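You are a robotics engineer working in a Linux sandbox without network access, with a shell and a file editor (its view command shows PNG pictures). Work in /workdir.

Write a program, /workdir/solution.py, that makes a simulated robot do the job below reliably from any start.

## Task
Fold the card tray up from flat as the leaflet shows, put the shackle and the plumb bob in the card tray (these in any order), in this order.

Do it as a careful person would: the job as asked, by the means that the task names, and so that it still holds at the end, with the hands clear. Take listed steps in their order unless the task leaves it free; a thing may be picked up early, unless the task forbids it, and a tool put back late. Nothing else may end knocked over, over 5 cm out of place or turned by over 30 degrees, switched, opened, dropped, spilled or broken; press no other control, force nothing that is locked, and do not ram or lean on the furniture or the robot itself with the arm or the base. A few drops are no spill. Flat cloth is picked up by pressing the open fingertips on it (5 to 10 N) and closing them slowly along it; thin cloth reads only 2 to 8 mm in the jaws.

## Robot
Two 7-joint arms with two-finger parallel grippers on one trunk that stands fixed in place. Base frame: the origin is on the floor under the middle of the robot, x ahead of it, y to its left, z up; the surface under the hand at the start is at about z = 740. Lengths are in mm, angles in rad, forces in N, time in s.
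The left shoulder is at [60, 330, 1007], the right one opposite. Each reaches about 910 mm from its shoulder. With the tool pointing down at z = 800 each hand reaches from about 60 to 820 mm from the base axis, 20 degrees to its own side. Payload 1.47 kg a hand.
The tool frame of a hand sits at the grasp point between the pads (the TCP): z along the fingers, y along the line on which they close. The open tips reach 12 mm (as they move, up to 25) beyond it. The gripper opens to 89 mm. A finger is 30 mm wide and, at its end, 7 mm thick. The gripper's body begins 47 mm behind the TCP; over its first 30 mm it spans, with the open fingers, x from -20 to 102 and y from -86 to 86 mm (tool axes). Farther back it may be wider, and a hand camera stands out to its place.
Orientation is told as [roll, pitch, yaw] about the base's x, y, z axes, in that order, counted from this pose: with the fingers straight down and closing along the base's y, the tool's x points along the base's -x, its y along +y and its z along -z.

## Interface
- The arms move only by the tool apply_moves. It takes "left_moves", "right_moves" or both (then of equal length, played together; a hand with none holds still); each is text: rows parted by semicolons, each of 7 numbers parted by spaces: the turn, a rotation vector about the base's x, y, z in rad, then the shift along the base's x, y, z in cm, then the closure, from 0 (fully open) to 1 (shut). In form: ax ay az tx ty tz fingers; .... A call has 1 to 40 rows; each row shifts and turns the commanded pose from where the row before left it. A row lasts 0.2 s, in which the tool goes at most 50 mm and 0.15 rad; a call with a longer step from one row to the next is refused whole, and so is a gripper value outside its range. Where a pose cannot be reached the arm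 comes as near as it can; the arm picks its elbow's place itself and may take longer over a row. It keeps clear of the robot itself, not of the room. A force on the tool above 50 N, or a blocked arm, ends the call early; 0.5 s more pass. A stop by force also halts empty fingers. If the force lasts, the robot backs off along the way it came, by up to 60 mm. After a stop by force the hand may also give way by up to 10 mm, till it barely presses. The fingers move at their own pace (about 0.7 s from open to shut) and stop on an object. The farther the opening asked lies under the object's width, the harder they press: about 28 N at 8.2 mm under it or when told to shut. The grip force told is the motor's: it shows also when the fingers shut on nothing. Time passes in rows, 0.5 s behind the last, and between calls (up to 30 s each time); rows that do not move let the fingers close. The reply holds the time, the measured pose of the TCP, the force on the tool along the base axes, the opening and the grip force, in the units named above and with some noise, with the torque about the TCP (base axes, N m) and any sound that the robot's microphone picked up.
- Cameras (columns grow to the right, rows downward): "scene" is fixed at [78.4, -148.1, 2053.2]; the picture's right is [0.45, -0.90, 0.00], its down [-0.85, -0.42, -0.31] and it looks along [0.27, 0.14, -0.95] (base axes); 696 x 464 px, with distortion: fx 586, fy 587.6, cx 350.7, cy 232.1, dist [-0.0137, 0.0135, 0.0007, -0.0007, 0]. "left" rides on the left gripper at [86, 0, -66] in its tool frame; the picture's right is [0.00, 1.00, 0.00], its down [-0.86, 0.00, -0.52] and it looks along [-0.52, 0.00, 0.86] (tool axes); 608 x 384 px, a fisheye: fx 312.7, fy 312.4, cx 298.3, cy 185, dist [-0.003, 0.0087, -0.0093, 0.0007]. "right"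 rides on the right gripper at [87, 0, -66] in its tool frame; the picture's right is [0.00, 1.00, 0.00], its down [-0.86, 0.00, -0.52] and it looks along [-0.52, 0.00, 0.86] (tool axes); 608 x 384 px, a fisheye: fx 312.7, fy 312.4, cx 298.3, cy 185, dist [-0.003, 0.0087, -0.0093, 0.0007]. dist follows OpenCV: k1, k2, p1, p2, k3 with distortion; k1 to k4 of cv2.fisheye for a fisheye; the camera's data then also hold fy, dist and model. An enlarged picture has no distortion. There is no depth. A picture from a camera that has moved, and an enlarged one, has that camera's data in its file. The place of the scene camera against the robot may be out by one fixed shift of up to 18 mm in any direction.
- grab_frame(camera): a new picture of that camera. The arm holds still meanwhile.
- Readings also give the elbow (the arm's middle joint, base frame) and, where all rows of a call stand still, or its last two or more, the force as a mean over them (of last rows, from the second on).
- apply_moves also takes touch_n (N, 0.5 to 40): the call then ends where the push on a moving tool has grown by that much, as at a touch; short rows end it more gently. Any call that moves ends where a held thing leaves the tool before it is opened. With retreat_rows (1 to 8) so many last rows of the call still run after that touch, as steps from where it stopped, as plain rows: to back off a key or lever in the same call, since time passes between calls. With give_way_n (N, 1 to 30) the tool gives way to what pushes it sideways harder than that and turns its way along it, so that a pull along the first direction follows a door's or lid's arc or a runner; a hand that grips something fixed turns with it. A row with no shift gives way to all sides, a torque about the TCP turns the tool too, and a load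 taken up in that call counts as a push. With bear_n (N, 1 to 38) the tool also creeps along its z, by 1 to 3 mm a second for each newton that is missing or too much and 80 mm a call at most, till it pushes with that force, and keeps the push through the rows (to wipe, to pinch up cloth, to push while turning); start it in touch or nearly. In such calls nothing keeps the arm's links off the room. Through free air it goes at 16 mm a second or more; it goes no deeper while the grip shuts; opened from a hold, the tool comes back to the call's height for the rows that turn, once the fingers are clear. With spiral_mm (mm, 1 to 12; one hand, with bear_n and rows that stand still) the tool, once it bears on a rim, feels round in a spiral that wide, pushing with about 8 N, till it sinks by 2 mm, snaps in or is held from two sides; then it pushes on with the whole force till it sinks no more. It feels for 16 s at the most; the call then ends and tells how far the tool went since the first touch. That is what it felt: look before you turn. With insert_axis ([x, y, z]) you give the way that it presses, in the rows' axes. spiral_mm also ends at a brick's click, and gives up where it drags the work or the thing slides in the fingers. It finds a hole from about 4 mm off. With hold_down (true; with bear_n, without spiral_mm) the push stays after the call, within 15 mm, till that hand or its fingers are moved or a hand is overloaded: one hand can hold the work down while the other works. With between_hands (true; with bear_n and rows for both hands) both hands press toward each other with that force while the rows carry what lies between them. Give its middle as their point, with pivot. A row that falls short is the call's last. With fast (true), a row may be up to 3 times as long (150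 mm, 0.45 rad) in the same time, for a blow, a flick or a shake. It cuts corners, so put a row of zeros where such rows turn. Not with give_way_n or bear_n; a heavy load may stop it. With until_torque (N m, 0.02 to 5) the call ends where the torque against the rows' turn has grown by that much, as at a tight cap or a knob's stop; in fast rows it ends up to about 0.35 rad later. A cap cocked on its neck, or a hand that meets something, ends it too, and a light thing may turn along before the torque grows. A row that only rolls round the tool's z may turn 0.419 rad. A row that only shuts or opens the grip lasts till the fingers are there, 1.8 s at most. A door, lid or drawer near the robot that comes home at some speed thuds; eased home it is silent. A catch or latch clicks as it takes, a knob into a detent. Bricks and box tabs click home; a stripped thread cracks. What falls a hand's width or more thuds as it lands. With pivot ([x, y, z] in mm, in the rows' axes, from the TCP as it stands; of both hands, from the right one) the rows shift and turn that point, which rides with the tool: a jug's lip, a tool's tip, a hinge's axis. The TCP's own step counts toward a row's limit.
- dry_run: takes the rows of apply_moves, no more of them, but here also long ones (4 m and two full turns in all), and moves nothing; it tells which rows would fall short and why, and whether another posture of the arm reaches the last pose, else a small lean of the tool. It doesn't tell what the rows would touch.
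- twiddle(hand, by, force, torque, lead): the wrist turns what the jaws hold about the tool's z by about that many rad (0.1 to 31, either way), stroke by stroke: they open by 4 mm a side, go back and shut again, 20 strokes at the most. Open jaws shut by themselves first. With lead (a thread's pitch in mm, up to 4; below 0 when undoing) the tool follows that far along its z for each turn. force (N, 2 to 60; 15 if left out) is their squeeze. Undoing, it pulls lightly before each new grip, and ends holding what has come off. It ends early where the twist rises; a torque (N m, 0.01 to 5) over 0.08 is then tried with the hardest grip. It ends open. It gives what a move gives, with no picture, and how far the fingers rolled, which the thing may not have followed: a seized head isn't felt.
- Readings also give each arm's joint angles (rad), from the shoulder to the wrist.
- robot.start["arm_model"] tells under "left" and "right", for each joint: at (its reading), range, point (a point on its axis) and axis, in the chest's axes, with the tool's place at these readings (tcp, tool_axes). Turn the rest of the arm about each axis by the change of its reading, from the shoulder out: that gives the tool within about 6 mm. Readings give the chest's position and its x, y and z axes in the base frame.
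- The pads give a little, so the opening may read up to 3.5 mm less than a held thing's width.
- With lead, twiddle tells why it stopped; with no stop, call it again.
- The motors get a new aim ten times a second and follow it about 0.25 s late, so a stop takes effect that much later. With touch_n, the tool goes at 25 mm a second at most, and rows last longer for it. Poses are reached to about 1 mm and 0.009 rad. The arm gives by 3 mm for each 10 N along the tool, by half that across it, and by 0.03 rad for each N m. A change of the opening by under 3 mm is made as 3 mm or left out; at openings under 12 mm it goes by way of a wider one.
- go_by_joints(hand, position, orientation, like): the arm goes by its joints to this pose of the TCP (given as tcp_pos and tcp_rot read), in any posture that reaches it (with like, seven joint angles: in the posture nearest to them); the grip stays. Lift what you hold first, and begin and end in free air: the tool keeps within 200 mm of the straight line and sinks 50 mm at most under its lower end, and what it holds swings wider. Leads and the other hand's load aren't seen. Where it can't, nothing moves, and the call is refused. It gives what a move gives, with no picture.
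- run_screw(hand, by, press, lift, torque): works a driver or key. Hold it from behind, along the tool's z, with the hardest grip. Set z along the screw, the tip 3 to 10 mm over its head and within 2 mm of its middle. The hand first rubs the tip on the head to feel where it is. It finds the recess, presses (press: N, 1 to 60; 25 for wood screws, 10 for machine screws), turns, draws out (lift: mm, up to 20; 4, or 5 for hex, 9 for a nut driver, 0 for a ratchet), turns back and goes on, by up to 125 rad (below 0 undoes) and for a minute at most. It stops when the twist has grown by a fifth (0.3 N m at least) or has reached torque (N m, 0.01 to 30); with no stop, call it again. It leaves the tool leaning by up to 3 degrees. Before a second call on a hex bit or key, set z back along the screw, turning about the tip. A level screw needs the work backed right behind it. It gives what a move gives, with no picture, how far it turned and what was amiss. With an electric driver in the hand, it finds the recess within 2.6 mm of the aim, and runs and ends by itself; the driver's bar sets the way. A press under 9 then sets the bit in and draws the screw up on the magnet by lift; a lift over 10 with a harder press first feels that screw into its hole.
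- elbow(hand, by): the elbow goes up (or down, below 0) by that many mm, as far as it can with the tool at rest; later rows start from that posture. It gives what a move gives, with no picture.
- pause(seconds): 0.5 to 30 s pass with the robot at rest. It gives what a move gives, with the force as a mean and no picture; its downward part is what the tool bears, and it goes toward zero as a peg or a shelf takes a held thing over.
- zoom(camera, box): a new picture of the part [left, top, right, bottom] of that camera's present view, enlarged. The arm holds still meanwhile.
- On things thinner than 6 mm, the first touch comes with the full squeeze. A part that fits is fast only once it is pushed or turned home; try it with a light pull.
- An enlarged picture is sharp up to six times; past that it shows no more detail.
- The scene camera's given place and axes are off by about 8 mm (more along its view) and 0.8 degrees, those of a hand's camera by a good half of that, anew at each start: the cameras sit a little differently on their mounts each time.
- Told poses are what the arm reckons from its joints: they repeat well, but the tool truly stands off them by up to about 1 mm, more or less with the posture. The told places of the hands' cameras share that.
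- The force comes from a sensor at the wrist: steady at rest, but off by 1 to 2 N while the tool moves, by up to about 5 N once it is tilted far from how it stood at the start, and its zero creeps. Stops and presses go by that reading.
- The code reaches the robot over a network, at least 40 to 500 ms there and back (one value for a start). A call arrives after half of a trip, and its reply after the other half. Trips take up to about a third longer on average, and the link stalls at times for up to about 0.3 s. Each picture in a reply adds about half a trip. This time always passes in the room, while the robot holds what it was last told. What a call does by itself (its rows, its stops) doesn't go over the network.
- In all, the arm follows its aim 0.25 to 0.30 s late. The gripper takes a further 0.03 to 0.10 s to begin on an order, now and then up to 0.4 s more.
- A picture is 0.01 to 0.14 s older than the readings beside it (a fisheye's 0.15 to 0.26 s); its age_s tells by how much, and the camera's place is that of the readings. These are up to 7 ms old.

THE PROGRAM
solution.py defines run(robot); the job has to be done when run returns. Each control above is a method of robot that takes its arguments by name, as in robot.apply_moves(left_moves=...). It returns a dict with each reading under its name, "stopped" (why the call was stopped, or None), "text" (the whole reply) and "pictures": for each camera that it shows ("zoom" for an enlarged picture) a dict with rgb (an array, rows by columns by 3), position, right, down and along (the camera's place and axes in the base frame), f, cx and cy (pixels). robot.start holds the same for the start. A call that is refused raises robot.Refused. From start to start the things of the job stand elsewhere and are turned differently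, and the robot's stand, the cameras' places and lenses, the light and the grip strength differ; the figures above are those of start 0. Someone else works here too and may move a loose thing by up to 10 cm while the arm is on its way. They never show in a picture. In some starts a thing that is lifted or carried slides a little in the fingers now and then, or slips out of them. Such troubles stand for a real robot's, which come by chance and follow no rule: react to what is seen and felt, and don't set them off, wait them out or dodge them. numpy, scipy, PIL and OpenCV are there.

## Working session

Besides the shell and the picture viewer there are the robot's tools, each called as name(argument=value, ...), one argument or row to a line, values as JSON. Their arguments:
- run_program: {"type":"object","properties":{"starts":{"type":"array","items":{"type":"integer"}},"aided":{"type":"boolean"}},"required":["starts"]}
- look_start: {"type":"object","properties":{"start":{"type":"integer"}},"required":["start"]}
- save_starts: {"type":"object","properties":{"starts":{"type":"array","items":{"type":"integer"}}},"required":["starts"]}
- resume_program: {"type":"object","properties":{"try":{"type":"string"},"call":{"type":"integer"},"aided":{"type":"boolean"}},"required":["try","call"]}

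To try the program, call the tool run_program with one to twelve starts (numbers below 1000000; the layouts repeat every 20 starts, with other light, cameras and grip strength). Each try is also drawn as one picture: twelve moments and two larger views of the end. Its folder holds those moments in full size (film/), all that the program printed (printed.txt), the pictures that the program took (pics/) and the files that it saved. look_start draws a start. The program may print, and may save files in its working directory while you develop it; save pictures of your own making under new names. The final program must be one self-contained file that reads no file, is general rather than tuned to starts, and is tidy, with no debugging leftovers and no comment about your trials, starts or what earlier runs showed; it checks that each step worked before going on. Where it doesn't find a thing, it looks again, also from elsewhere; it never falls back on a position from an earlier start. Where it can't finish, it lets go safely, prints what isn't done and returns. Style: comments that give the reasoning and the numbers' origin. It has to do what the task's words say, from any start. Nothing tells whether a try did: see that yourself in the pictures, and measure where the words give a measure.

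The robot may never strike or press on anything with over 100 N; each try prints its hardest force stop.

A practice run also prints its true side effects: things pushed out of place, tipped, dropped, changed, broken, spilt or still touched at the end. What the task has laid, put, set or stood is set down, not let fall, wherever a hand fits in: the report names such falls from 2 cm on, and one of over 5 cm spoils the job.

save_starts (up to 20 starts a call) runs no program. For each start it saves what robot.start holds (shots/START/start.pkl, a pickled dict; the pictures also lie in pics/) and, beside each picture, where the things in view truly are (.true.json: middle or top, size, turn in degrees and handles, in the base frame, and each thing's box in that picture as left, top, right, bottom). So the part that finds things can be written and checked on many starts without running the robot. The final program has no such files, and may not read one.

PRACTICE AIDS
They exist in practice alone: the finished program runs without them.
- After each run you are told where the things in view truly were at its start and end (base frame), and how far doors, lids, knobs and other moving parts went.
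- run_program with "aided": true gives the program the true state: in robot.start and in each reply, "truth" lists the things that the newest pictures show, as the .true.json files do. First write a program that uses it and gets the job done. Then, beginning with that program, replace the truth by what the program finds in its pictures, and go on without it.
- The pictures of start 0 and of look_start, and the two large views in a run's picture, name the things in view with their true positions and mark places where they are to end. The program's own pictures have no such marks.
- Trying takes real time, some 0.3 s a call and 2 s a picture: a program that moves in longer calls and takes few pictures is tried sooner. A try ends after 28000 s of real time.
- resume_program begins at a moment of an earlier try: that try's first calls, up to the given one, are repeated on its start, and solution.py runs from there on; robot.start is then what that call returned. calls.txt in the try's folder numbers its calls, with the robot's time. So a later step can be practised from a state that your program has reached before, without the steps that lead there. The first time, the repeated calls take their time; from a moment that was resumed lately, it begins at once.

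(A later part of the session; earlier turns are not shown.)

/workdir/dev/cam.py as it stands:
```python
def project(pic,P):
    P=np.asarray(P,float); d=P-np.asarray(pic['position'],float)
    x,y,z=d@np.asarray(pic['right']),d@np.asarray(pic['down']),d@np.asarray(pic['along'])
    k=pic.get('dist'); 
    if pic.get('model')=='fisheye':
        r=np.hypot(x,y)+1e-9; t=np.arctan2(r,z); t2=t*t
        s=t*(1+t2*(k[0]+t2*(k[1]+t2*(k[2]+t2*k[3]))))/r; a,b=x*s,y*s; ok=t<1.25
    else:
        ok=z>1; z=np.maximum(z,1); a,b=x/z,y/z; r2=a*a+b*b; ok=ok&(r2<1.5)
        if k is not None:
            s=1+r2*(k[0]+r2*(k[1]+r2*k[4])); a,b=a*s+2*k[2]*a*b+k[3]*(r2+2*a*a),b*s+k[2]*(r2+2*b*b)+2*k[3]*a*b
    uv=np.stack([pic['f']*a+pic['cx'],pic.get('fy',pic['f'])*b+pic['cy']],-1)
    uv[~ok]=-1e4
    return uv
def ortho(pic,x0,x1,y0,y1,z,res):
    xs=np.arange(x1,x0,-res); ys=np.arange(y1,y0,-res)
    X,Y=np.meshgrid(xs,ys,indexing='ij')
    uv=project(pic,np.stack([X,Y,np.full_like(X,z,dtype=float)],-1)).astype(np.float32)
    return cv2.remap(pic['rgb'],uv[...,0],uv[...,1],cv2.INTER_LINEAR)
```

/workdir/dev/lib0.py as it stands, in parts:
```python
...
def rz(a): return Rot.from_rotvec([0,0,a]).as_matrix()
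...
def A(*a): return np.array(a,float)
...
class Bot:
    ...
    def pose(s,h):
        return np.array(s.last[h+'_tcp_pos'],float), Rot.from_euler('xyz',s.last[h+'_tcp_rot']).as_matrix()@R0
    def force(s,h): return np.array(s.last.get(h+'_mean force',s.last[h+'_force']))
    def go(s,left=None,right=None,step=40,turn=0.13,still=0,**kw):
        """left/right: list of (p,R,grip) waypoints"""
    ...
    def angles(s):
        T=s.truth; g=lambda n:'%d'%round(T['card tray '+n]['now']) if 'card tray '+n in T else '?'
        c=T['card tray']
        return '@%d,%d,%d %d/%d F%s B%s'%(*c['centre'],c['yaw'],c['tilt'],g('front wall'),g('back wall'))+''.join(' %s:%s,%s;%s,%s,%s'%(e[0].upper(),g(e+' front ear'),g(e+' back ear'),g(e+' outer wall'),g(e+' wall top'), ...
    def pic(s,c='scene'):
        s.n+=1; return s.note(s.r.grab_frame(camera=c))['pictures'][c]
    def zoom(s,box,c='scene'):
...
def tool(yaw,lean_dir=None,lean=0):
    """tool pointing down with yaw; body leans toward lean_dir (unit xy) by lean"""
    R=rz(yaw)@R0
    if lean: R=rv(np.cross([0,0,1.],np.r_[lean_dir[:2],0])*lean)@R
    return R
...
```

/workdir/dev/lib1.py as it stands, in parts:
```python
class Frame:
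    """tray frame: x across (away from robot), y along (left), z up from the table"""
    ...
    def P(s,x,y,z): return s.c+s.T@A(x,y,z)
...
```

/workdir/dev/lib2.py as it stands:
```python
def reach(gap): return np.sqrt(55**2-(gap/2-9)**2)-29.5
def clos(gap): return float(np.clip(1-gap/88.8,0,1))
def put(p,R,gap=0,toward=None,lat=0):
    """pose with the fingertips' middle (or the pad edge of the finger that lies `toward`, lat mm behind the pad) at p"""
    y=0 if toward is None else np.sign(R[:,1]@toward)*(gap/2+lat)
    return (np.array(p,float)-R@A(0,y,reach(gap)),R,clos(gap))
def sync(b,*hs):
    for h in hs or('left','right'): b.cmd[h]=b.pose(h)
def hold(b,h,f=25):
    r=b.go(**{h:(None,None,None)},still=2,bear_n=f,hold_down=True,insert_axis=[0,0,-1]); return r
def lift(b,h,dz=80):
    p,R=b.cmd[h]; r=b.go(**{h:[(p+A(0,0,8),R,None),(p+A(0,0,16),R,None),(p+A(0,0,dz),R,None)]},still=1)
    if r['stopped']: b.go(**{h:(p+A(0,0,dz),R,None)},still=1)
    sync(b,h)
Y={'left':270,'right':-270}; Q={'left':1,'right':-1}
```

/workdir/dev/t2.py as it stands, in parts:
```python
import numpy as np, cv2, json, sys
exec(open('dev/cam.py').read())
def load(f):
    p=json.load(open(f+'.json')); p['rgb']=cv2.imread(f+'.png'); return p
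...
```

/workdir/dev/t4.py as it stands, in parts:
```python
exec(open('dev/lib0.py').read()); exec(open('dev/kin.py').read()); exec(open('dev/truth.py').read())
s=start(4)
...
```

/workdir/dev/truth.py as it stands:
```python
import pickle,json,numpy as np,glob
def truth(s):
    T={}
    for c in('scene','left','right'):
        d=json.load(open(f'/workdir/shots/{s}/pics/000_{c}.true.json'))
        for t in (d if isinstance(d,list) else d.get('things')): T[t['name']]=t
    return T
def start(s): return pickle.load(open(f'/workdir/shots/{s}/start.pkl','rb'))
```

```bash
cd /workdir; cat > dev/t5.py <<'E'
exec(open('dev/lib0.py').read()); exec(open('dev/truth.py').read())
W,H=330,400
ims=[]
def blank():
    q=[(0,104.5),(85,104.5),(85,102),(113,101),(138,87),(138,59),(143,54),(190.5,51),(190.5,0)]
    q=np.array(q); q=np.vstack([q,q[::-1]*[1,-1]]); return np.vstack([q,-q])
for s in range(20):
    T=truth(s); im=np.full((H,W,3),255,np.uint8)
    px=lambda P:np.stack([W/2-(P[:,1]-50)/3.5,H-P[:,0]/2.5*0-(P[:,0]+50)/3.5],1).astype(np.int32)
    def poly(t,q,col):
        cv2.polylines(im,[px(q@rz(t['yaw']*D)[:2,:2].T+t['centre'][:2])],True,col)
    box=lambda t:np.array([[1,1],[1,-1],[-1,-1],[-1,1]])*t['size'][:2]/2
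    poly(T['card tray'],blank(),(0,80,160))
    for n,c in(('leaflet',(200,0,0)),('goods board',(0,150,0)),('shackle',(0,0,0)),('plumb bob',(0,0,0))):
        if n in T: poly(T[n],box(T[n]),c)
    for y in(330,-330): cv2.circle(im,tuple(px(A([60,y]))[0].tolist()),3,(0,0,255)); cv2.circle(im,tuple(px(A([60,y]))[0].tolist()),int(300/3.5),(200,200,255))
    for x in(200,400,600): cv2.line(im,tuple(px(A([x,20]))[0].tolist()),tuple(px(A([x,-20]))[0].tolist()),(100,100,100))
    cv2.putText(im,str(s),(5,140),0,0.7,(0,0,0),2); ims.append(im[110:])
    g=lambda n:'%d,%d/%d'%(*T[n]['centre'][:2],T[n]['yaw']) if n in T else '-'
    print(s,g('card tray'),'| leaf',g('leaflet'),'| board',g('goods board'),T['goods board']['size'],'| sh',g('shackle'),T['shackle']['size'],'bob',g('plumb bob'),T['plumb bob']['size'],T['card tray']['size'])
cv2.imwrite('v/a.png',np.vstack([np.hstack(ims[i:i+5]) for i in range(0,20,5)]))
E
python3 dev/t5.py
```

```text
0 467,109/45 | leaf - | board 432,-198/-53 [120.0, 220.0, 9.0] | sh 475,-165/-52 [59.0, 74.0, 25.0] bob 388,-231/27 [76.0, 28.0, 24.0] [176.0, 113.0, 3.0]
1 533,151/149 | leaf - | board 470,-193/2 [120.0, 220.0, 9.0] | sh 468,-139/2 [59.0, 74.0, 25.0] bob 472,-248/82 [76.0, 28.0, 24.0] [176.0, 113.0, 3.0]
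2 471,99/80 | leaf - | board 382,-271/-38 [120.0, 220.0, 9.0] | sh 415,-228/-38 [59.0, 74.0, 25.0] bob 348,-315/42 [76.0, 28.0, 24.0] [176.0, 113.0, 3.0]
3 572,41/-110 | leaf - | board 666,-280/88 [120.0, 220.0, 9.0] | sh 611,-278/88 [59.0, 74.0, 25.0] bob 721,-282/168 [76.0, 28.0, 24.0] [176.0, 113.0, 3.0]
4 434,123/94 | leaf 653,266/-85 | board 509,-175/21 [120.0, 220.0, 9.0] | sh 490,-125/21 [59.0, 74.0, 25.0] bob 529,-227/101 [76.0, 28.0, 24.0] [176.0, 113.0, 3.0]
5 394,151/176 | leaf 745,163/-87 | board 376,-145/-87 [120.0, 220.0, 9.0] | sh 430,-142/-87 [59.0, 74.0, 25.0] bob 321,-148/-7 [76.0, 28.0, 24.0] [176.0, 113.0, 3.0]
6 354,-24/-109 | leaf 691,62/-105 | board 404,-305/132 [120.0, 220.0, 9.0] | sh 364,-342/132 [59.0, 74.0, 25.0] bob 444,-268/-148 [76.0, 28.0, 24.0] [176.0, 113.0, 3.0]
7 437,122/173 | leaf - | board 469,-264/-51 [120.0, 220.0, 9.0] | sh 510,-230/-51 [59.0, 74.0, 25.0] bob 426,-299/29 [76.0, 28.0, 24.0] [176.0, 113.0, 3.0]
8 447,186/109 | leaf - | board 457,-222/132 [120.0, 220.0, 9.0] | sh 417,-259/132 [59.0, 74.0, 25.0] bob 498,-185/-148 [76.0, 28.0, 24.0] [176.0, 113.0, 3.0]
9 429,146/-65 | leaf - | board 453,-196/172 [120.0, 220.0, 9.0] | sh 445,-250/172 [59.0, 74.0, 25.0] bob 460,-142/-108 [76.0, 28.0, 24.0] [176.0, 113.0, 3.0]
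10 529,156/93 | leaf - | board 409,-193/-125 [120.0, 220.0, 9.0] | sh 453,-224/-125 [59.0, 74.0, 25.0] bob 364,-161/-45 [76.0, 28.0, 24.0] [176.0, 113.0, 3.0]
11 329,248/-115 | leaf 637,274/-103 | board 409,-191/-43 [120.0, 220.0, 9.0] | sh 445,-151/-43 [59.0, 74.0, 25.0] bob 371,-232/37 [76.0, 28.0, 24.0] [176.0, 113.0, 3.0]
12 402,146/-49 | leaf 663,239/-78 | board 418,-168/21 [120.0, 220.0, 9.0] | sh 398,-118/21 [59.0, 74.0, 25.0] bob 438,-219/101 [76.0, 28.0, 24.0] [176.0, 113.0, 3.0]
13 466,168/-73 | leaf - | board 433,-211/-164 [120.0, 220.0, 9.0] | sh 449,-262/-164 [59.0, 74.0, 25.0] bob 418,-158/-84 [76.0, 28.0, 24.0] [176.0, 113.0, 3.0]
14 424,98/-119 | leaf - | board 423,-185/-47 [120.0, 220.0, 9.0] | sh 462,-148/-47 [59.0, 74.0, 25.0] bob 383,-223/33 [76.0, 28.0, 24.0] [176.0, 113.0, 3.0]
15 419,111/74 | leaf - | board 474,-196/-2 [120.0, 220.0, 9.0] | sh 475,-142/-2 [59.0, 74.0, 25.0] bob 472,-251/78 [76.0, 28.0, 24.0] [176.0, 113.0, 3.0]
16 415,184/40 | leaf 676,98/-101 | board 407,-135/-155 [120.0, 220.0, 9.0] | sh 430,-184/-155 [59.0, 74.0, 25.0] bob 384,-85/-75 [76.0, 28.0, 24.0] [176.0, 113.0, 3.0]
17 453,83/-133 | leaf - | board 455,-202/-125 [120.0, 220.0, 9.0] | sh 499,-233/-125 [59.0, 74.0, 25.0] bob 409,-171/-45 [76.0, 28.0, 24.0] [176.0, 113.0, 3.0]
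18 467,138/88 | leaf - | board 576,-155/103 [120.0, 220.0, 9.0] | sh 524,-168/103 [59.0, 74.0, 25.0] bob 630,-142/-177 [76.0, 28.0, 24.0] [176.0, 113.0, 3.0]
19 474,128/-117 | leaf - | board 434,-178/69 [120.0, 220.0, 9.0] | sh 383,-158/69 [59.0, 74.0, 25.0] bob 485,-197/149 [76.0, 28.0, 24.0] [176.0, 113.0, 3.0]
```

View /workdir/v/a.png

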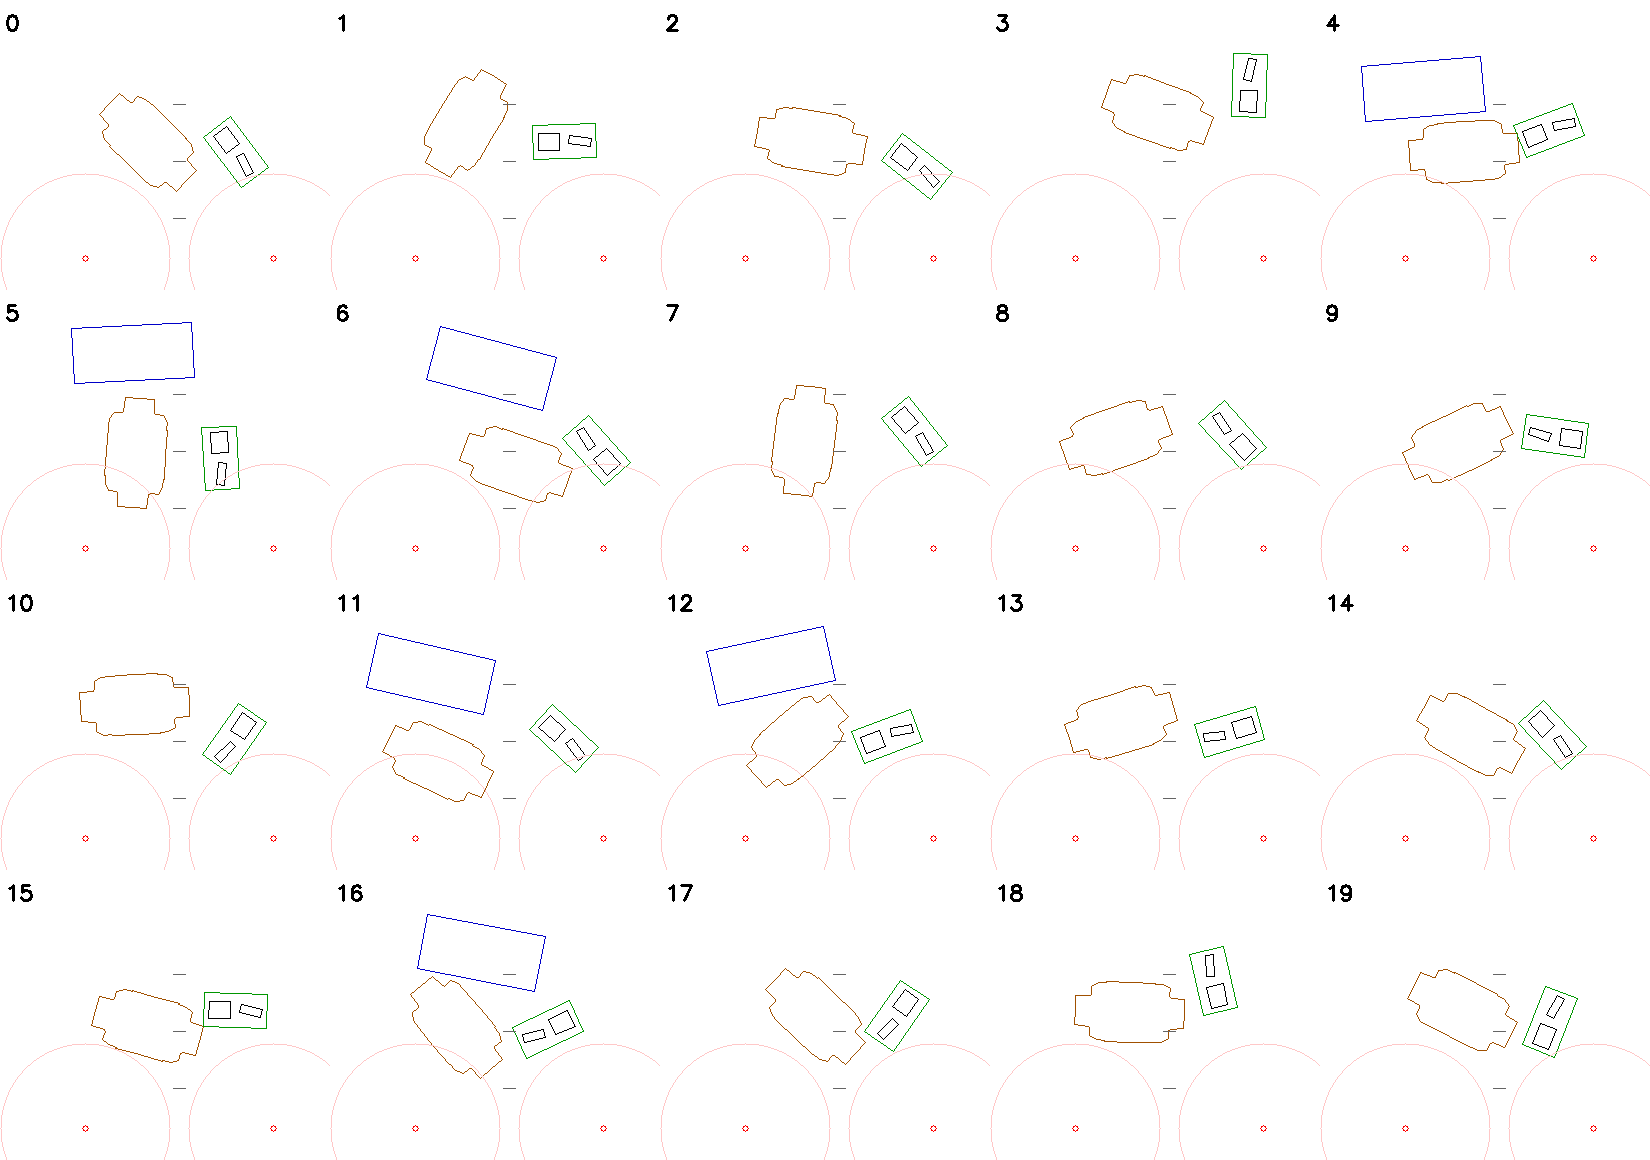

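```bash
cd /workdir; cat > dev/r.py <<'E'
def run(robot):
    b=Bot(robot); b.both=False
    def tr():
        t=b.truth['card tray']; a=b.truth['card tray left inner wall']['centre']; c=b.truth['card tray right inner wall']['centre']
        return A(*t['centre'][:2],np.degrees(np.arctan2(c[1]-a[1],c[0]-a[0])))
    b.pic(); F=Frame(b); R=tool(0)
    b.go(left=put(F.P(0,0,30),R),still=3)
    sg=1
    for f,step in((4,4),(10,4),(10,15),(20,6)):
        b.go(left=put(Frame(b).P(0,0,4),R),still=1)
        b.go(left=(None,None,None),still=3,bear_n=f); t0=tr(); p0=b.pose('left')[0]
        b.go(left=(b.cmd['left'][0]+A(-70*sg,0,0),None,None),step=step,bear_n=f); print('drag',f,step,b.pose('left')[0]-p0,tr()-t0,b.force('left')); sg=-sg
        lift(b,'left',20)
    for u,f in((165,8),(110,8)):
        F=Frame(b)
        b.go(left=put(F.P(0,u,30),R),right=put(F.P(0,-u,30),R),still=3)
        b.go(left=put(F.P(0,u,4),R),right=put(F.P(0,-u,4),R),still=1)
        b.go(left=(None,None,None),right=(None,None,None),still=3,bear_n=f); t0=tr()
        w={h:[(F.c+rz(sg*a*D)@(b.cmd[h][0]-F.c),rz(sg*a*D)@R,None) for a in range(5,41,5)] for h in Q}
        b.go(**w,step=8,bear_n=f); print('turn',u,f,tr()-t0,b.force('left'),b.force('right')); sg=-sg
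        b.go(**{h:(b.cmd[h][0]+A(0,0,25),None,None) for h in Q})
E
./mk dev/lib0.py dev/lib1.py dev/lib2.py dev/r.py
```

```text
(no output)
```

run_program(
  starts=[10],
  aided=true,
)

```text
start 10: the program ran to its end; ended at 53 s after 28 calls; force stops 1, the hardest at 50 N; side effects: none; picture: runs/029_start10/film.png
truly, at the start (base frame, mm): card tray middle [529.0, 156.0, 741.0], turned 93.0 degrees; shackle middle [453.0, -224.0, 759.0], turned -125.0 degrees; card tray inside top [525.0, 156.0, 743.0], turned 93.0 degrees; plumb bob middle [364.0, -161.0, 761.0], turned -45.0 degrees; goods board middle [409.0, -193.0, 744.0], turned -125.0 degrees; card tray right back ear middle [444.0, 261.0, 741.0], turned to -0.0 degrees (shut 90.0, open 0.0); card tray back wall middle [448.0, 152.0, 741.0], turned to -0.0 degrees (shut 90.0, open 0.0); card tray left inner wall middle [538.0, -10.0, 741.0], turned to -0.0 degrees (shut 90.0, open 0.0); card tray right outer wall middle [523.0, 269.0, 741.0], turned to 0.0 degrees (shut 90.0, open 0.0); card tray left wall top middle [536.0, 17.0, 741.0], turned to -0.0 degrees (shut 90.0, open 0.0); card tray left back ear middle [456.0, 43.0, 741.0], turned to 0.0 degrees (shut 90.0, open 0.0); card tray right wall top middle [521.0, 296.0, 741.0], turned to -0.0 degrees (shut 90.0, open 0.0); card tray right inner wall middle [520.0, 323.0, 741.0], turned to -0.0 degrees (shut 90.0, open 0.0); card tray left outer wall middle [535.0, 44.0, 741.0], turned to 0.0 degrees (shut 90.0, open 0.0); card tray right front ear middle [602.0, 270.0, 741.0], turned to -0.0 degrees (shut 90.0, open 0.0); card tray front wall middle [610.0, 161.0, 741.0], turned to -0.0 degrees (shut 90.0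, open 0.0)
truly, at the end (base frame, mm): card tray middle [531.0, 138.0, 742.0], turned 94.0 degrees; shackle middle [453.0, -224.0, 759.0], turned -125.0 degrees; card tray inside top [527.0, 138.0, 743.0], turned 94.0 degrees; plumb bob middle [364.0, -161.0, 761.0], turned -45.0 degrees; card tray left outer wall middle [539.0, 26.0, 742.0], turned to -0.0 degrees (shut 90.0, open 0.0); card tray right outer wall middle [523.0, 251.0, 742.0], turned to -0.0 degrees (shut 90.0, open 0.0); card tray left wall top middle [541.0, -1.0, 742.0], turned to 0.6 degrees (shut 90.0, open 0.0); card tray right wall top middle [521.0, 278.0, 742.0], turned to 1.1 degrees (shut 90.0, open 0.0); card tray right inner wall middle [520.0, 305.0, 742.0], turned to 0.0 degrees (shut 90.0, open 0.0); card tray left back ear middle [460.0, 24.0, 742.0], turned to 0.0 degrees (shut 90.0, open 0.0); card tray left inner wall middle [543.0, -28.0, 742.0], turned to 0.1 degrees (shut 90.0, open 0.0); card tray right front ear middle [603.0, 253.0, 742.0], turned to 0.0 degrees (shut 90.0, open 0.0); card tray right back ear middle [445.0, 242.0, 742.0], turned to 0.0 degrees (shut 90.0, open 0.0); card tray left front ear middle [618.0, 35.0, 742.0], turned to 0.4 degrees (shut 90.0, open 0.0); card tray back wall middle [451.0, 133.0, 742.0], turned to 0.1 degrees (shut 90.0, open 0.0); card tray front wall middle [612.0, 144.0, 742.0], turned to 0.1 degrees (shut 90.0, open 0.0)
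truly, parts that move: card tray right back ear turns from 90 (shut) to 0 (open) degrees: -0 at the start, -0 to -0 on the way, 0 at the end; card tray back wall turns from 90 (shut) to 0 (open) degrees: -0 at the start, -0 to 0.1 on the way, 0.1 at the end; card tray left inner wall turns from 90 (shut) to 0 (open) degrees: -0 at the start, -0 to 0.1 on the way, 0.1 at the end; card tray right outer wall turns from 90 (shut) to 0 (open) degrees: 0 at the start, 0 to 0.1 on the way, -0 at the end; card tray left wall top turns from 90 (shut) to 0 (open) degrees: -0 at the start, -0 to 0.6 on the way, 0.6 at the end; card tray left back ear turns from 90 (shut) to 0 (open) degrees: 0 at the start, 0 to 0 on the way, 0 at the end; card tray right wall top turns from 90 (shut) to 0 (open) degrees: -0 at the start, -0 to 1.4 on the way, 1.1 at the end; card tray right inner wall turns from 90 (shut) to 0 (open) degrees: -0 at the start, -0 to 0.1 on the way, 0 at the end
drag 4 4 [-69.6  -0.3  -0.1] [-52.  -1.   0.] [1.1 0.  4.5]
drag 10 4 [69.6 -0.3  0. ] [59. -2.  0.] [-2.8  0.3  7.1]
drag 10 15 [-66.4  -0.9  -0.1] [-56.   -2.   -0.5] [ 3.3  0.7 11.8]
drag 20 6 [68.3 -2.6 -0.1] [60. -3.  1.] [-8.9  0.6 20. ]
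turn 165 8 [-7.  -9.  31.5] [1.7 1.8 5.8] [-3.1 -0.9  6.7]
   stopped: stopped in row 2 (right hand): the force on the tool passed its limit at 50 N (the readings are from after the stop); the commanded pose is now the measured one
turn 110 8 [ -1.    0.  -30.5] [-3.3  0.4  7.1] [3.6 0.  7.3]
```

```bash
cd /workdir; cat > dev/t6.py <<'E'
exec(open('dev/lib0.py').read()); exec(open('dev/truth.py').read()); exec(open('dev/cam.py').read())
ims=[]
for s in range(20):
    p=start(s)['pictures']['scene']; im=ortho(p,50,900,-500,550,740,3.2)[...,::-1].copy()
    cv2.putText(im,str(s),(5,20),0,0.7,(0,255,255),2); ims.append(im)
cv2.imwrite('v/a.png',np.vstack([np.hstack(ims[i:i+5]) for i in range(0,20,5)]))
E
python3 dev/t6.py
```

```text
(no output)
```

View /workdir/v/a.png

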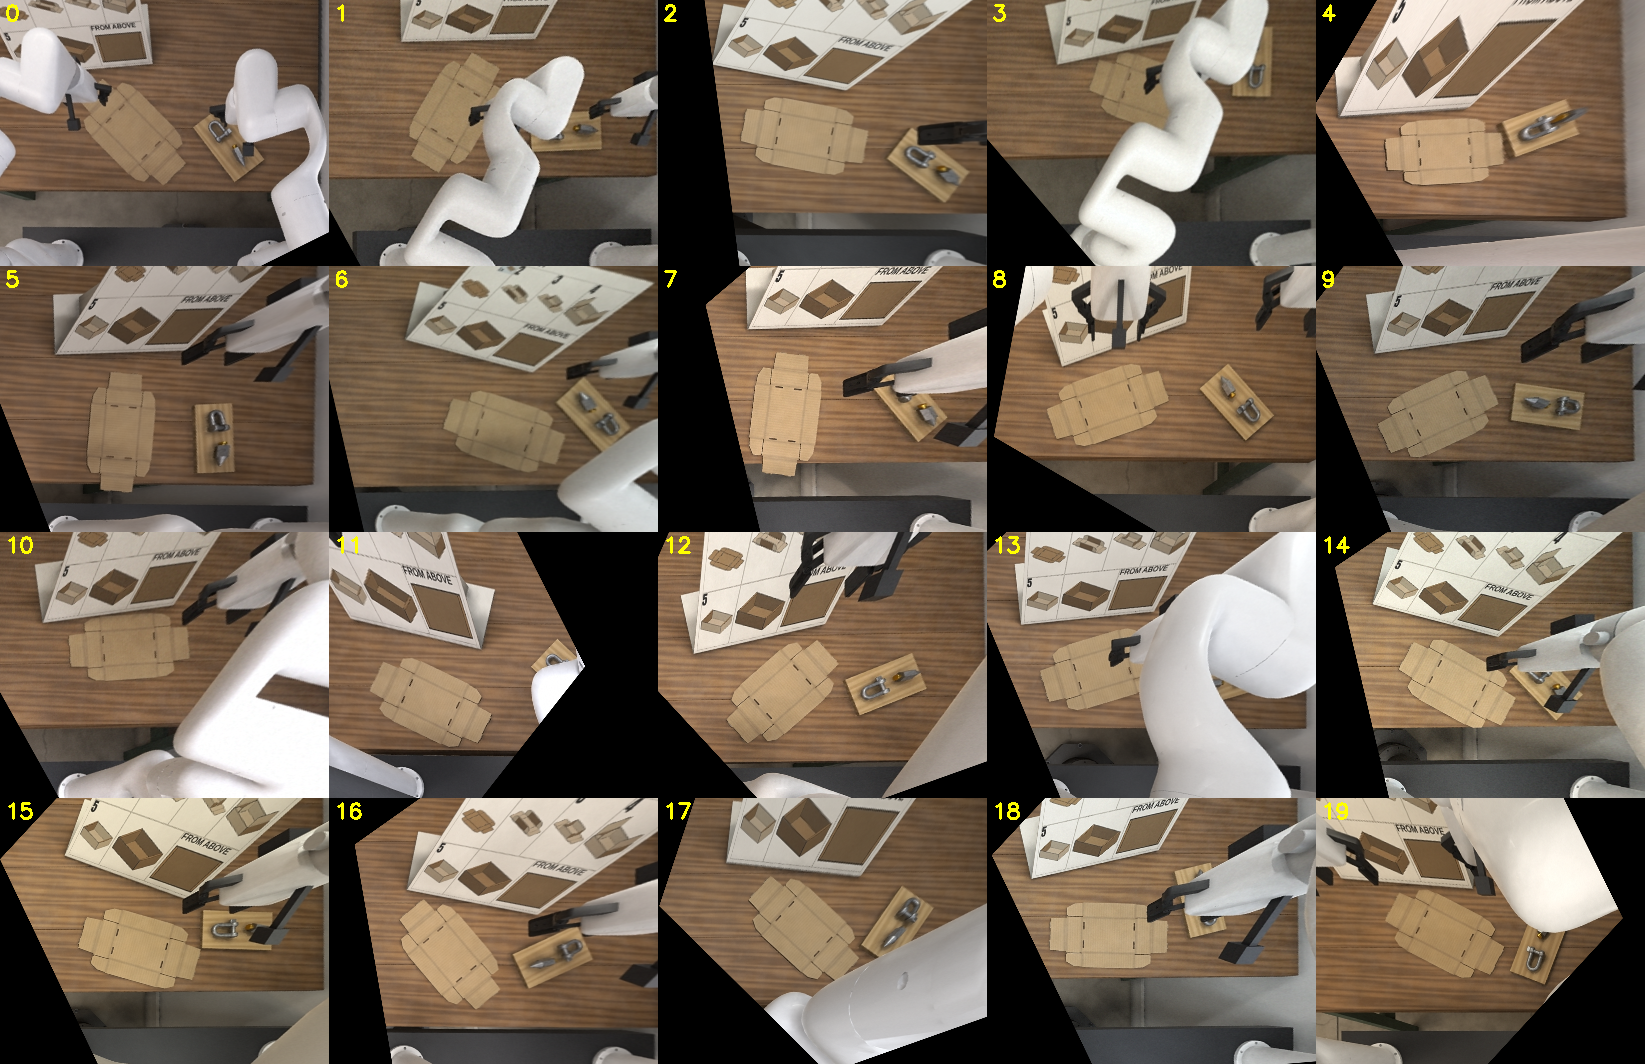

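```bash
cd /workdir; grep -A8 "right_tcp_pos" runs/025_start4/log.txt | grep "right_tcp_pos\|right_joint\|right_elbow\|right_tcp_rot" | sed 's/right_[a-z_ ]*: //' | paste - - - - | head -40; echo;  grep -A8 "right_tcp_pos" runs/023_start4/log.txt | grep "right_tcp_pos\|right_joint\|right_elbow\|right_tcp_rot" | sed 's/right_[a-z_ ]*: //' | paste - - - - | head -44 | awk 'NR%2==0'
```

```text
[273.4, 141.7, 837.3]	[0.467, -0.009, -1.503]	[1.002, 0.286, 0.283, 2.149, -0.834, 0.73, 0.267]	[118.1, -212.0, 1274.1]
[370.4, -20.8, 879.9]	[-0.003, 0.002, -3.134]	[0.681, 0.01, 0.101, 2.299, 0.0, 0.829, 0.777]	[100.0, -291.0, 1299.0]
[472.1, 27.1, 843.0]	[-0.405, 0.0, -3.075]	[0.487, 0.307, 0.152, 2.11, 0.562, 0.578, 0.108]	[178.2, -257.9, 1271.0]
[471.8, 27.2, 842.7]	[-0.405, 0.0, -3.075]	[0.487, 0.307, 0.152, 2.112, 0.56, 0.576, 0.108]	[178.2, -257.9, 1271.0]
[471.6, 27.3, 843.2]	[-0.405, 0.002, -3.075]	[0.487, 0.307, 0.152, 2.112, 0.56, 0.578, 0.108]	[178.2, -257.9, 1271.0]
[502.0, 34.4, 774.6]	[-0.403, -0.111, -3.044]	[0.443, 0.579, 0.152, 1.89, 0.546, 0.66, 0.059]	[241.0, -234.8, 1224.2]
[430.2, 25.6, 774.2]	[-0.403, -0.08, -3.051]	[0.459, 0.412, 0.227, 2.183, 0.654, 0.487, 0.012]	[202.0, -247.1, 1255.1]
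[405.1, 84.5, 774.8]	[-0.4, 0.124, -3.089]	[0.648, 0.424, 0.253, 2.248, 0.67, 0.138, 0.134]	[185.1, -218.8, 1252.9]
[408.0, 43.3, 842.1]	[-0.402, -0.016, -3.067]	[0.562, 0.208, 0.188, 2.258, 0.604, 0.515, 0.162]	[149.1, -263.0, 1283.0]
[260.8, 18.1, 774.3]	[-0.405, 0.122, -3.091]	[0.805, 0.159, 0.4, 2.578, 1.672, 0.003, -0.562]	[111.0, -248.1, 1289.1]
[333.3, 19.6, 773.7]	[-0.403, 0.087, -3.087]	[0.728, 0.22, 0.244, 2.505, 1.189, 0.14, -0.276]	[137.2, -245.0, 1282.0]
[349.9, 80.9, 774.5]	[-0.405, -0.107, -3.047]	[0.778, 0.365, 0.115, 2.25, 0.822, 0.435, 0.072]	[164.9, -217.9, 1261.9]
[352.6, 39.8, 842.4]	[-0.4, 0.03, -3.068]	[0.777, 0.077, 0.087, 2.442, 0.695, 0.398, 0.169]	[110.1, -274.0, 1294.9]
[352.8, 39.7, 842.2]	[-0.4, 0.028, -3.068]	[0.777, 0.077, 0.087, 2.442, 0.695, 0.4, 0.168]	[110.1, -274.0, 1294.9]
[352.6, 39.8, 842.2]	[-0.4, 0.03, -3.068]	[0.777, 0.077, 0.087, 2.442, 0.695, 0.4, 0.168]	[110.1, -274.0, 1294.9]
[390.3, -29.0, 845.7]	[-0.139, 0.007, -3.044]	[0.726, 0.061, -0.023, 2.377, 0.192, 0.627, 0.454]	[113.1, -283.9, 1296.0]
[390.2, -29.0, 845.7]	[-0.139, 0.007, -3.044]	[0.726, 0.061, -0.023, 2.379, 0.194, 0.625, 0.454]	[113.1, -283.9, 1296.0]
[389.9, -29.1, 845.8]	[-0.139, 0.007, -3.044]	[0.726, 0.061, -0.023, 2.379, 0.194, 0.625, 0.454]	[113.1, -283.9, 1296.0]
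[389.5, -30.3, 774.6]	[-0.14, 0.002, -3.054]	[0.712, 0.239, 0.005, 2.407, 0.269, 0.426, 0.389]	[151.0, -251.2, 1278.9]
[389.8, -29.3, 767.2]	[-0.138, 0.002, -3.054]	[0.71, 0.262, 0.01, 2.403, 0.274, 0.407, 0.384]	[156.0, -247.0, 1276.0]
[390.0, -29.8, 767.3]	[-0.14, 0.003, -3.052]	[0.709, 0.262, 0.012, 2.405, 0.276, 0.405, 0.38]	[155.8, -247.1, 1277.1]
[387.3, -18.1, 767.3]	[-0.136, 0.0, -3.054]	[0.73, 0.276, 0.014, 2.382, 0.264, 0.414, 0.417]	[156.9, -243.1, 1275.0]
[387.8, -17.7, 771.4]	[-0.136, 0.002, -3.054]	[0.731, 0.265, 0.01, 2.381, 0.257, 0.424, 0.424]	[155.2, -243.9, 1276.0]
[388.2, -16.5, 778.2]	[-0.138, -0.003, -3.056]	[0.731, 0.251, 0.009, 2.372, 0.253, 0.45, 0.431]	[152.1, -246.9, 1278.0]
[388.4, -12.2, 789.1]	[-0.134, -0.004, -3.059]	[0.742, 0.23, 0.003, 2.36, 0.234, 0.483, 0.459]	[147.2, -250.1, 1280.0]
[388.0, -5.0, 798.4]	[-0.133, -0.005, -3.06]	[0.752, 0.218, 0.002, 2.339, 0.216, 0.515, 0.489]	[144.1, -250.9, 1282.1]
[387.4, 3.6, 806.5]	[-0.133, -0.004, -3.06]	[0.764, 0.213, 0.003, 2.318, 0.204, 0.539, 0.515]	[142.0, -251.8, 1282.0]
[389.9, -34.0, 774.0]	[-0.345, -0.002, -3.053]	[0.504, 0.227, 0.185, 2.456, 0.759, 0.36, -0.112]	[157.0, -265.1, 1281.1]
[388.3, -20.1, 773.4]	[-0.345, -0.002, -3.053]	[0.527, 0.248, 0.19, 2.433, 0.745, 0.349, -0.07]	[160.0, -259.9, 1277.9]
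[387.6, -14.4, 784.1]	[-0.344, -0.002, -3.054]	[0.545, 0.222, 0.18, 2.429, 0.705, 0.374, -0.017]	[153.0, -261.8, 1280.9]
[387.0, -4.9, 798.4]	[-0.344, -0.002, -3.052]	[0.565, 0.194, 0.169, 2.416, 0.656, 0.405, 0.049]	[145.9, -264.9, 1285.0]
[385.6, 10.6, 814.1]	[-0.344, 0.0, -3.052]	[0.59, 0.175, 0.166, 2.389, 0.604, 0.435, 0.129]	[140.1, -266.0, 1287.0]
[383.5, 32.5, 832.1]	[-0.342, -0.004, -3.052]	[0.623, 0.164, 0.164, 2.34, 0.536, 0.478, 0.234]	[134.9, -265.1, 1288.1]
[381.3, 57.3, 847.3]	[-0.344, -0.004, -3.052]	[0.654, 0.173, 0.168, 2.283, 0.483, 0.508, 0.325]	[135.0, -260.9, 1287.1]
[380.1, 77.5, 853.7]	[-0.344, -0.002, -3.052]	[0.679, 0.197, 0.171, 2.232, 0.447, 0.52, 0.386]	[138.2, -255.0, 1283.8]
[378.1, 94.3, 852.7]	[-0.344, -0.002, -3.052]	[0.702, 0.23, 0.175, 2.194, 0.424, 0.515, 0.429]	[144.0, -247.2, 1280.1]
[377.7, 106.6, 844.8]	[-0.349, -0.003, -3.056]	[0.714, 0.272, 0.182, 2.168, 0.422, 0.494, 0.445]	[150.9, -238.9, 1274.9]
[376.6, 114.9, 829.2]	[-0.349, -0.004, -3.053]	[0.724, 0.321, 0.187, 2.152, 0.424, 0.457, 0.445]	[159.1, -229.0, 1269.0]
[387.1, -1.8, 885.3]	[-0.351, -0.004, -3.054]	[0.562, -0.014, 0.136, 2.377, 0.503, 0.637, 0.225]	[97.1, -297.9, 1300.9]
[389.5, -22.5, 790.9]	[-0.419, -0.004, -3.058]	[0.543, 0.192, 0.148, 2.443, 0.895, 0.408, -0.211]	[147.9, -267.9, 1285.0]

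[467.1, -244.3, 983.3]	[0.0, 0.0, 0.002]	[0.649, -0.206, -0.412, 2.194, -0.091, 1.138, -2.861]	[62.0, -355.1, 1303.9]
[467.0, -244.4, 983.3]	[0.0, 0.0, 0.0]	[0.649, -0.206, -0.412, 2.194, -0.091, 1.138, -2.861]	[62.0, -355.1, 1303.9]
[299.4, 0.1, 900.5]	[-0.002, 0.003, -1.569]	[0.75, -0.12, 0.188, 2.375, 0.033, 0.883, -0.656]	[65.1, -312.0, 1304.1]
[285.0, 144.6, 770.2]	[0.263, -0.005, -1.499]	[0.977, 0.452, 0.209, 2.098, -0.635, 0.571, 0.052]	[149.3, -179.1, 1248.0]
[0.27, 0.0, -1.501]	[0.986, 0.466, 0.201, 2.091, -0.653, 0.56, 0.073]	[148.9, -176.0, 1246.0]	[285.7, 146.8, 766.4]
[0.27, 0.002, -1.501]	[0.986, 0.466, 0.201, 2.091, -0.654, 0.559, 0.075]	[148.9, -176.0, 1246.0]	[284.5, 147.5, 767.8]
[0.272, 0.003, -1.501]	[0.988, 0.468, 0.199, 2.091, -0.656, 0.557, 0.077]	[149.0, -176.0, 1245.0]	[285.1, 147.7, 766.5]
[0.264, -0.002, -1.503]	[0.93, 0.318, 0.278, 2.096, -0.52, 0.693, -0.054]	[132.2, -210.0, 1269.9]	[271.5, 142.5, 840.1]
[0.346, -0.003, -1.498]	[1.025, 0.414, 0.206, 2.142, -0.771, 0.586, 0.213]	[135.9, -184.1, 1255.2]	[269.7, 141.7, 778.0]
[0.346, -0.003, -1.496]	[0.922, 0.328, 0.248, 2.07, -0.632, 0.686, -0.014]	[136.0, -209.0, 1268.0]	[381.0, 149.9, 896.7]
[0.348, -0.002, -1.497]	[1.021, 0.36, 0.262, 2.173, -0.754, 0.627, 0.237]	[126.9, -194.1, 1262.9]	[246.0, 140.2, 852.7]
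[0.346, -0.002, -1.496]	[0.984, 0.229, 0.319, 2.162, -0.611, 0.737, 0.101]	[110.0, -225.1, 1281.0]	[346.3, 142.4, 842.1]
[0.421, 0.002, -1.503]	[0.955, 0.496, 0.152, 2.049, -0.904, 0.552, 0.216]	[160.0, -173.9, 1240.1]	[345.7, 144.2, 765.5]
[0.969, 0.511, 0.14, 2.042, -0.93, 0.545, 0.248]	[160.9, -169.9, 1237.1]	[345.6, 144.3, 765.4]	[0.431, 0.007, -1.506]
[0.969, 0.511, 0.138, 2.04, -0.93, 0.545, 0.25]	[345.6, 144.5, 765.4]	[0.436, 0.007, -1.504]	[0.972, 0.511, 0.136, 2.042, -0.937, 0.545, 0.255]
[344.6, 142.0, 831.1]	[0.424, 0.002, -1.496]	[0.913, 0.36, 0.218, 2.066, -0.782, 0.646, 0.082]	[143.0, -204.0, 1263.0]
[240.1, 142.4, 772.2]	[0.471, 0.0, -1.506]	[1.096, 0.417, 0.237, 2.164, -0.991, 0.66, 0.504]	[124.0, -177.0, 1254.0]
[290.3, 147.4, 799.0]	[0.47, 0.002, -1.496]	[1.009, 0.394, 0.23, 2.117, -0.935, 0.651, 0.337]	[135.2, -189.1, 1258.1]
[335.9, 150.3, 775.0]	[0.476, 0.004, -1.503]	[0.972, 0.496, 0.178, 2.04, -0.997, 0.595, 0.323]	[157.0, -171.8, 1240.0]
[273.4, 141.2, 837.5]	[0.468, -0.009, -1.503]	[1.002, 0.286, 0.284, 2.15, -0.833, 0.728, 0.267]	[117.9, -211.9, 1273.9]
[371.6, -22.7, 868.5]	[-0.005, -0.007, 1.578]	[0.595, 0.026, 0.183, 2.318, -0.005, 0.787, 2.346]	[104.0, -288.8, 1299.0]
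[375.7, 102.3, 770.3]	[0.002, -0.215, 1.642]	[0.663, 0.457, 0.248, 2.135, 0.105, 0.41, 2.283]	[190.1, -211.9, 1248.0]
```

```bash
cd /workdir; cat runs/*/log.txt | grep -i "stop\|out of reach\|heard\|refus" | sed 's/[0-9.]\+/N/g' | sort | uniq -c | sort -rn | cut -c1-330 | head -20; sed -n '1,24p' runs/029_start10/log.txt | cut -c1-200; python3 -c "
import pickle; s=pickle.load(open('shots/4/start.pkl','rb')); print(s.keys()); print({k:v for k,v in s['pictures']['right'].items() if k!='rgb'})"
```

```text
    132 stops so far: N
      9 stopped in row N (left hand): the held thing left the tool; the commanded pose is now the measured one
      8 right hand out of reach, approached as far as the arm can: row N
      7 stops so far: N, the hardest at N N
      6 stopped in row N (left hand): the force on the tool changed by as much as was asked; the commanded pose now lies on the row's line, as far along as the tool got
      5 stopped in row N (right hand): the held thing left the tool; the commanded pose is now the measured one
      1 stopped in row N (right hand): the force on the tool passed its limit at N N (the readings are from after the stop); the commanded pose is now the measured one
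      1 stopped in row N (right hand): the force on the tool changed by as much as was asked; the commanded pose now lies on the row's line, as far along as the tool got
      1 stopped in row N (right hand): the arm was blocked; the commanded pose is now the measured one
      1 stopped in row N (right hand): the arm was blocked (upper arm on something outside); the commanded pose is now the measured one
      1 stopped in row N (left hand): the force on the tool passed its limit at N N (the readings are from after the stop); the commanded pose is now the measured one
      1 right hand out of reach, approached as far as the arm can: row N (row N: the arm would meet the robot's body; short by N mm and N rad)
      1 right hand out of reach, approached as far as the arm can: row N (row N: the arm would meet the other arm; short by N mm and N rad)
      1 left hand out of reach, approached as far as the arm can: row N (row N: joint N, N at its end (N is at the shoulder); short by N mm and N rad)
      1 heard: click, click
=== 0
t: 0.0
left_tcp_pos: [411.0, 212.8, 1028.5]
left_tcp_rot: [0.0, 0.0, 0.0]
left_force: [0.0, 0.0, 0.0]
left_ft_torque: [0.0, 0.0, 0.0]
left_finger_gap: 88.8
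left_grip_force: 0.1
left_joint angles: [1.023, -0.454, -0.581, 2.222, -0.251, 1.312, -2.587]
left_elbow: [38.1, 421.1, 1289.8]
right_tcp_pos: [441.6, -139.0, 997.7]
right_tcp_rot: [0.0, 0.0, 0.0]
right_force: [0.0, 0.0, 0.0]
right_ft_torque: [0.0, 0.0, 0.0]
right_finger_gap: 88.8
right_grip_force: 0.0
right_joint angles: [1.173, -0.208, -0.658, 2.126, -0.136, 1.185, -2.564]
right_elbow: [82.1, -360.9, 1301.9]
chest position: [-0.0, 0.0, 1006.9]
chest axes: [[1.0, 0.0004, 0.0], [-0.0004, 1.0, 0.0], [0.0, 0.0, 1.0]]
=== 1
taken
=== 1
t: 2.9
dict_keys(['stopped', 'text', 't', 'left_tcp_pos', 'left_tcp_rot', 'left_force', 'left_ft_torque', 'left_finger_gap', 'left_grip_force', 'left_joint angles', 'left_elbow', 'right_tcp_pos', 'right_tcp_rot', 'right_force', 'right_ft_torque', 'right_finger_gap', 'right_grip_force', 'right_joint angles', 'right_elbow', 'chest position', 'chest axes', 'pictures', 'arm_model'])
{'position': array([ 380.6, -244.5, 1049. ]), 'right': array([-0.0011,  1.    ,  0.0029]), 'down': array([ 8.561e-01, -6.000e-04,  5.169e-01]), 'along': array([ 0.5169,  0.0031, -0.8561]), 'f': 312.7, 'cx': 298.3, 'cy': 185.0, 'fy': 312.4, 'dist': array([-0.003 ,  0.0087, -0.0093,  0.0007]), 'model': 'fisheye', 'age_s': 0.196}
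```

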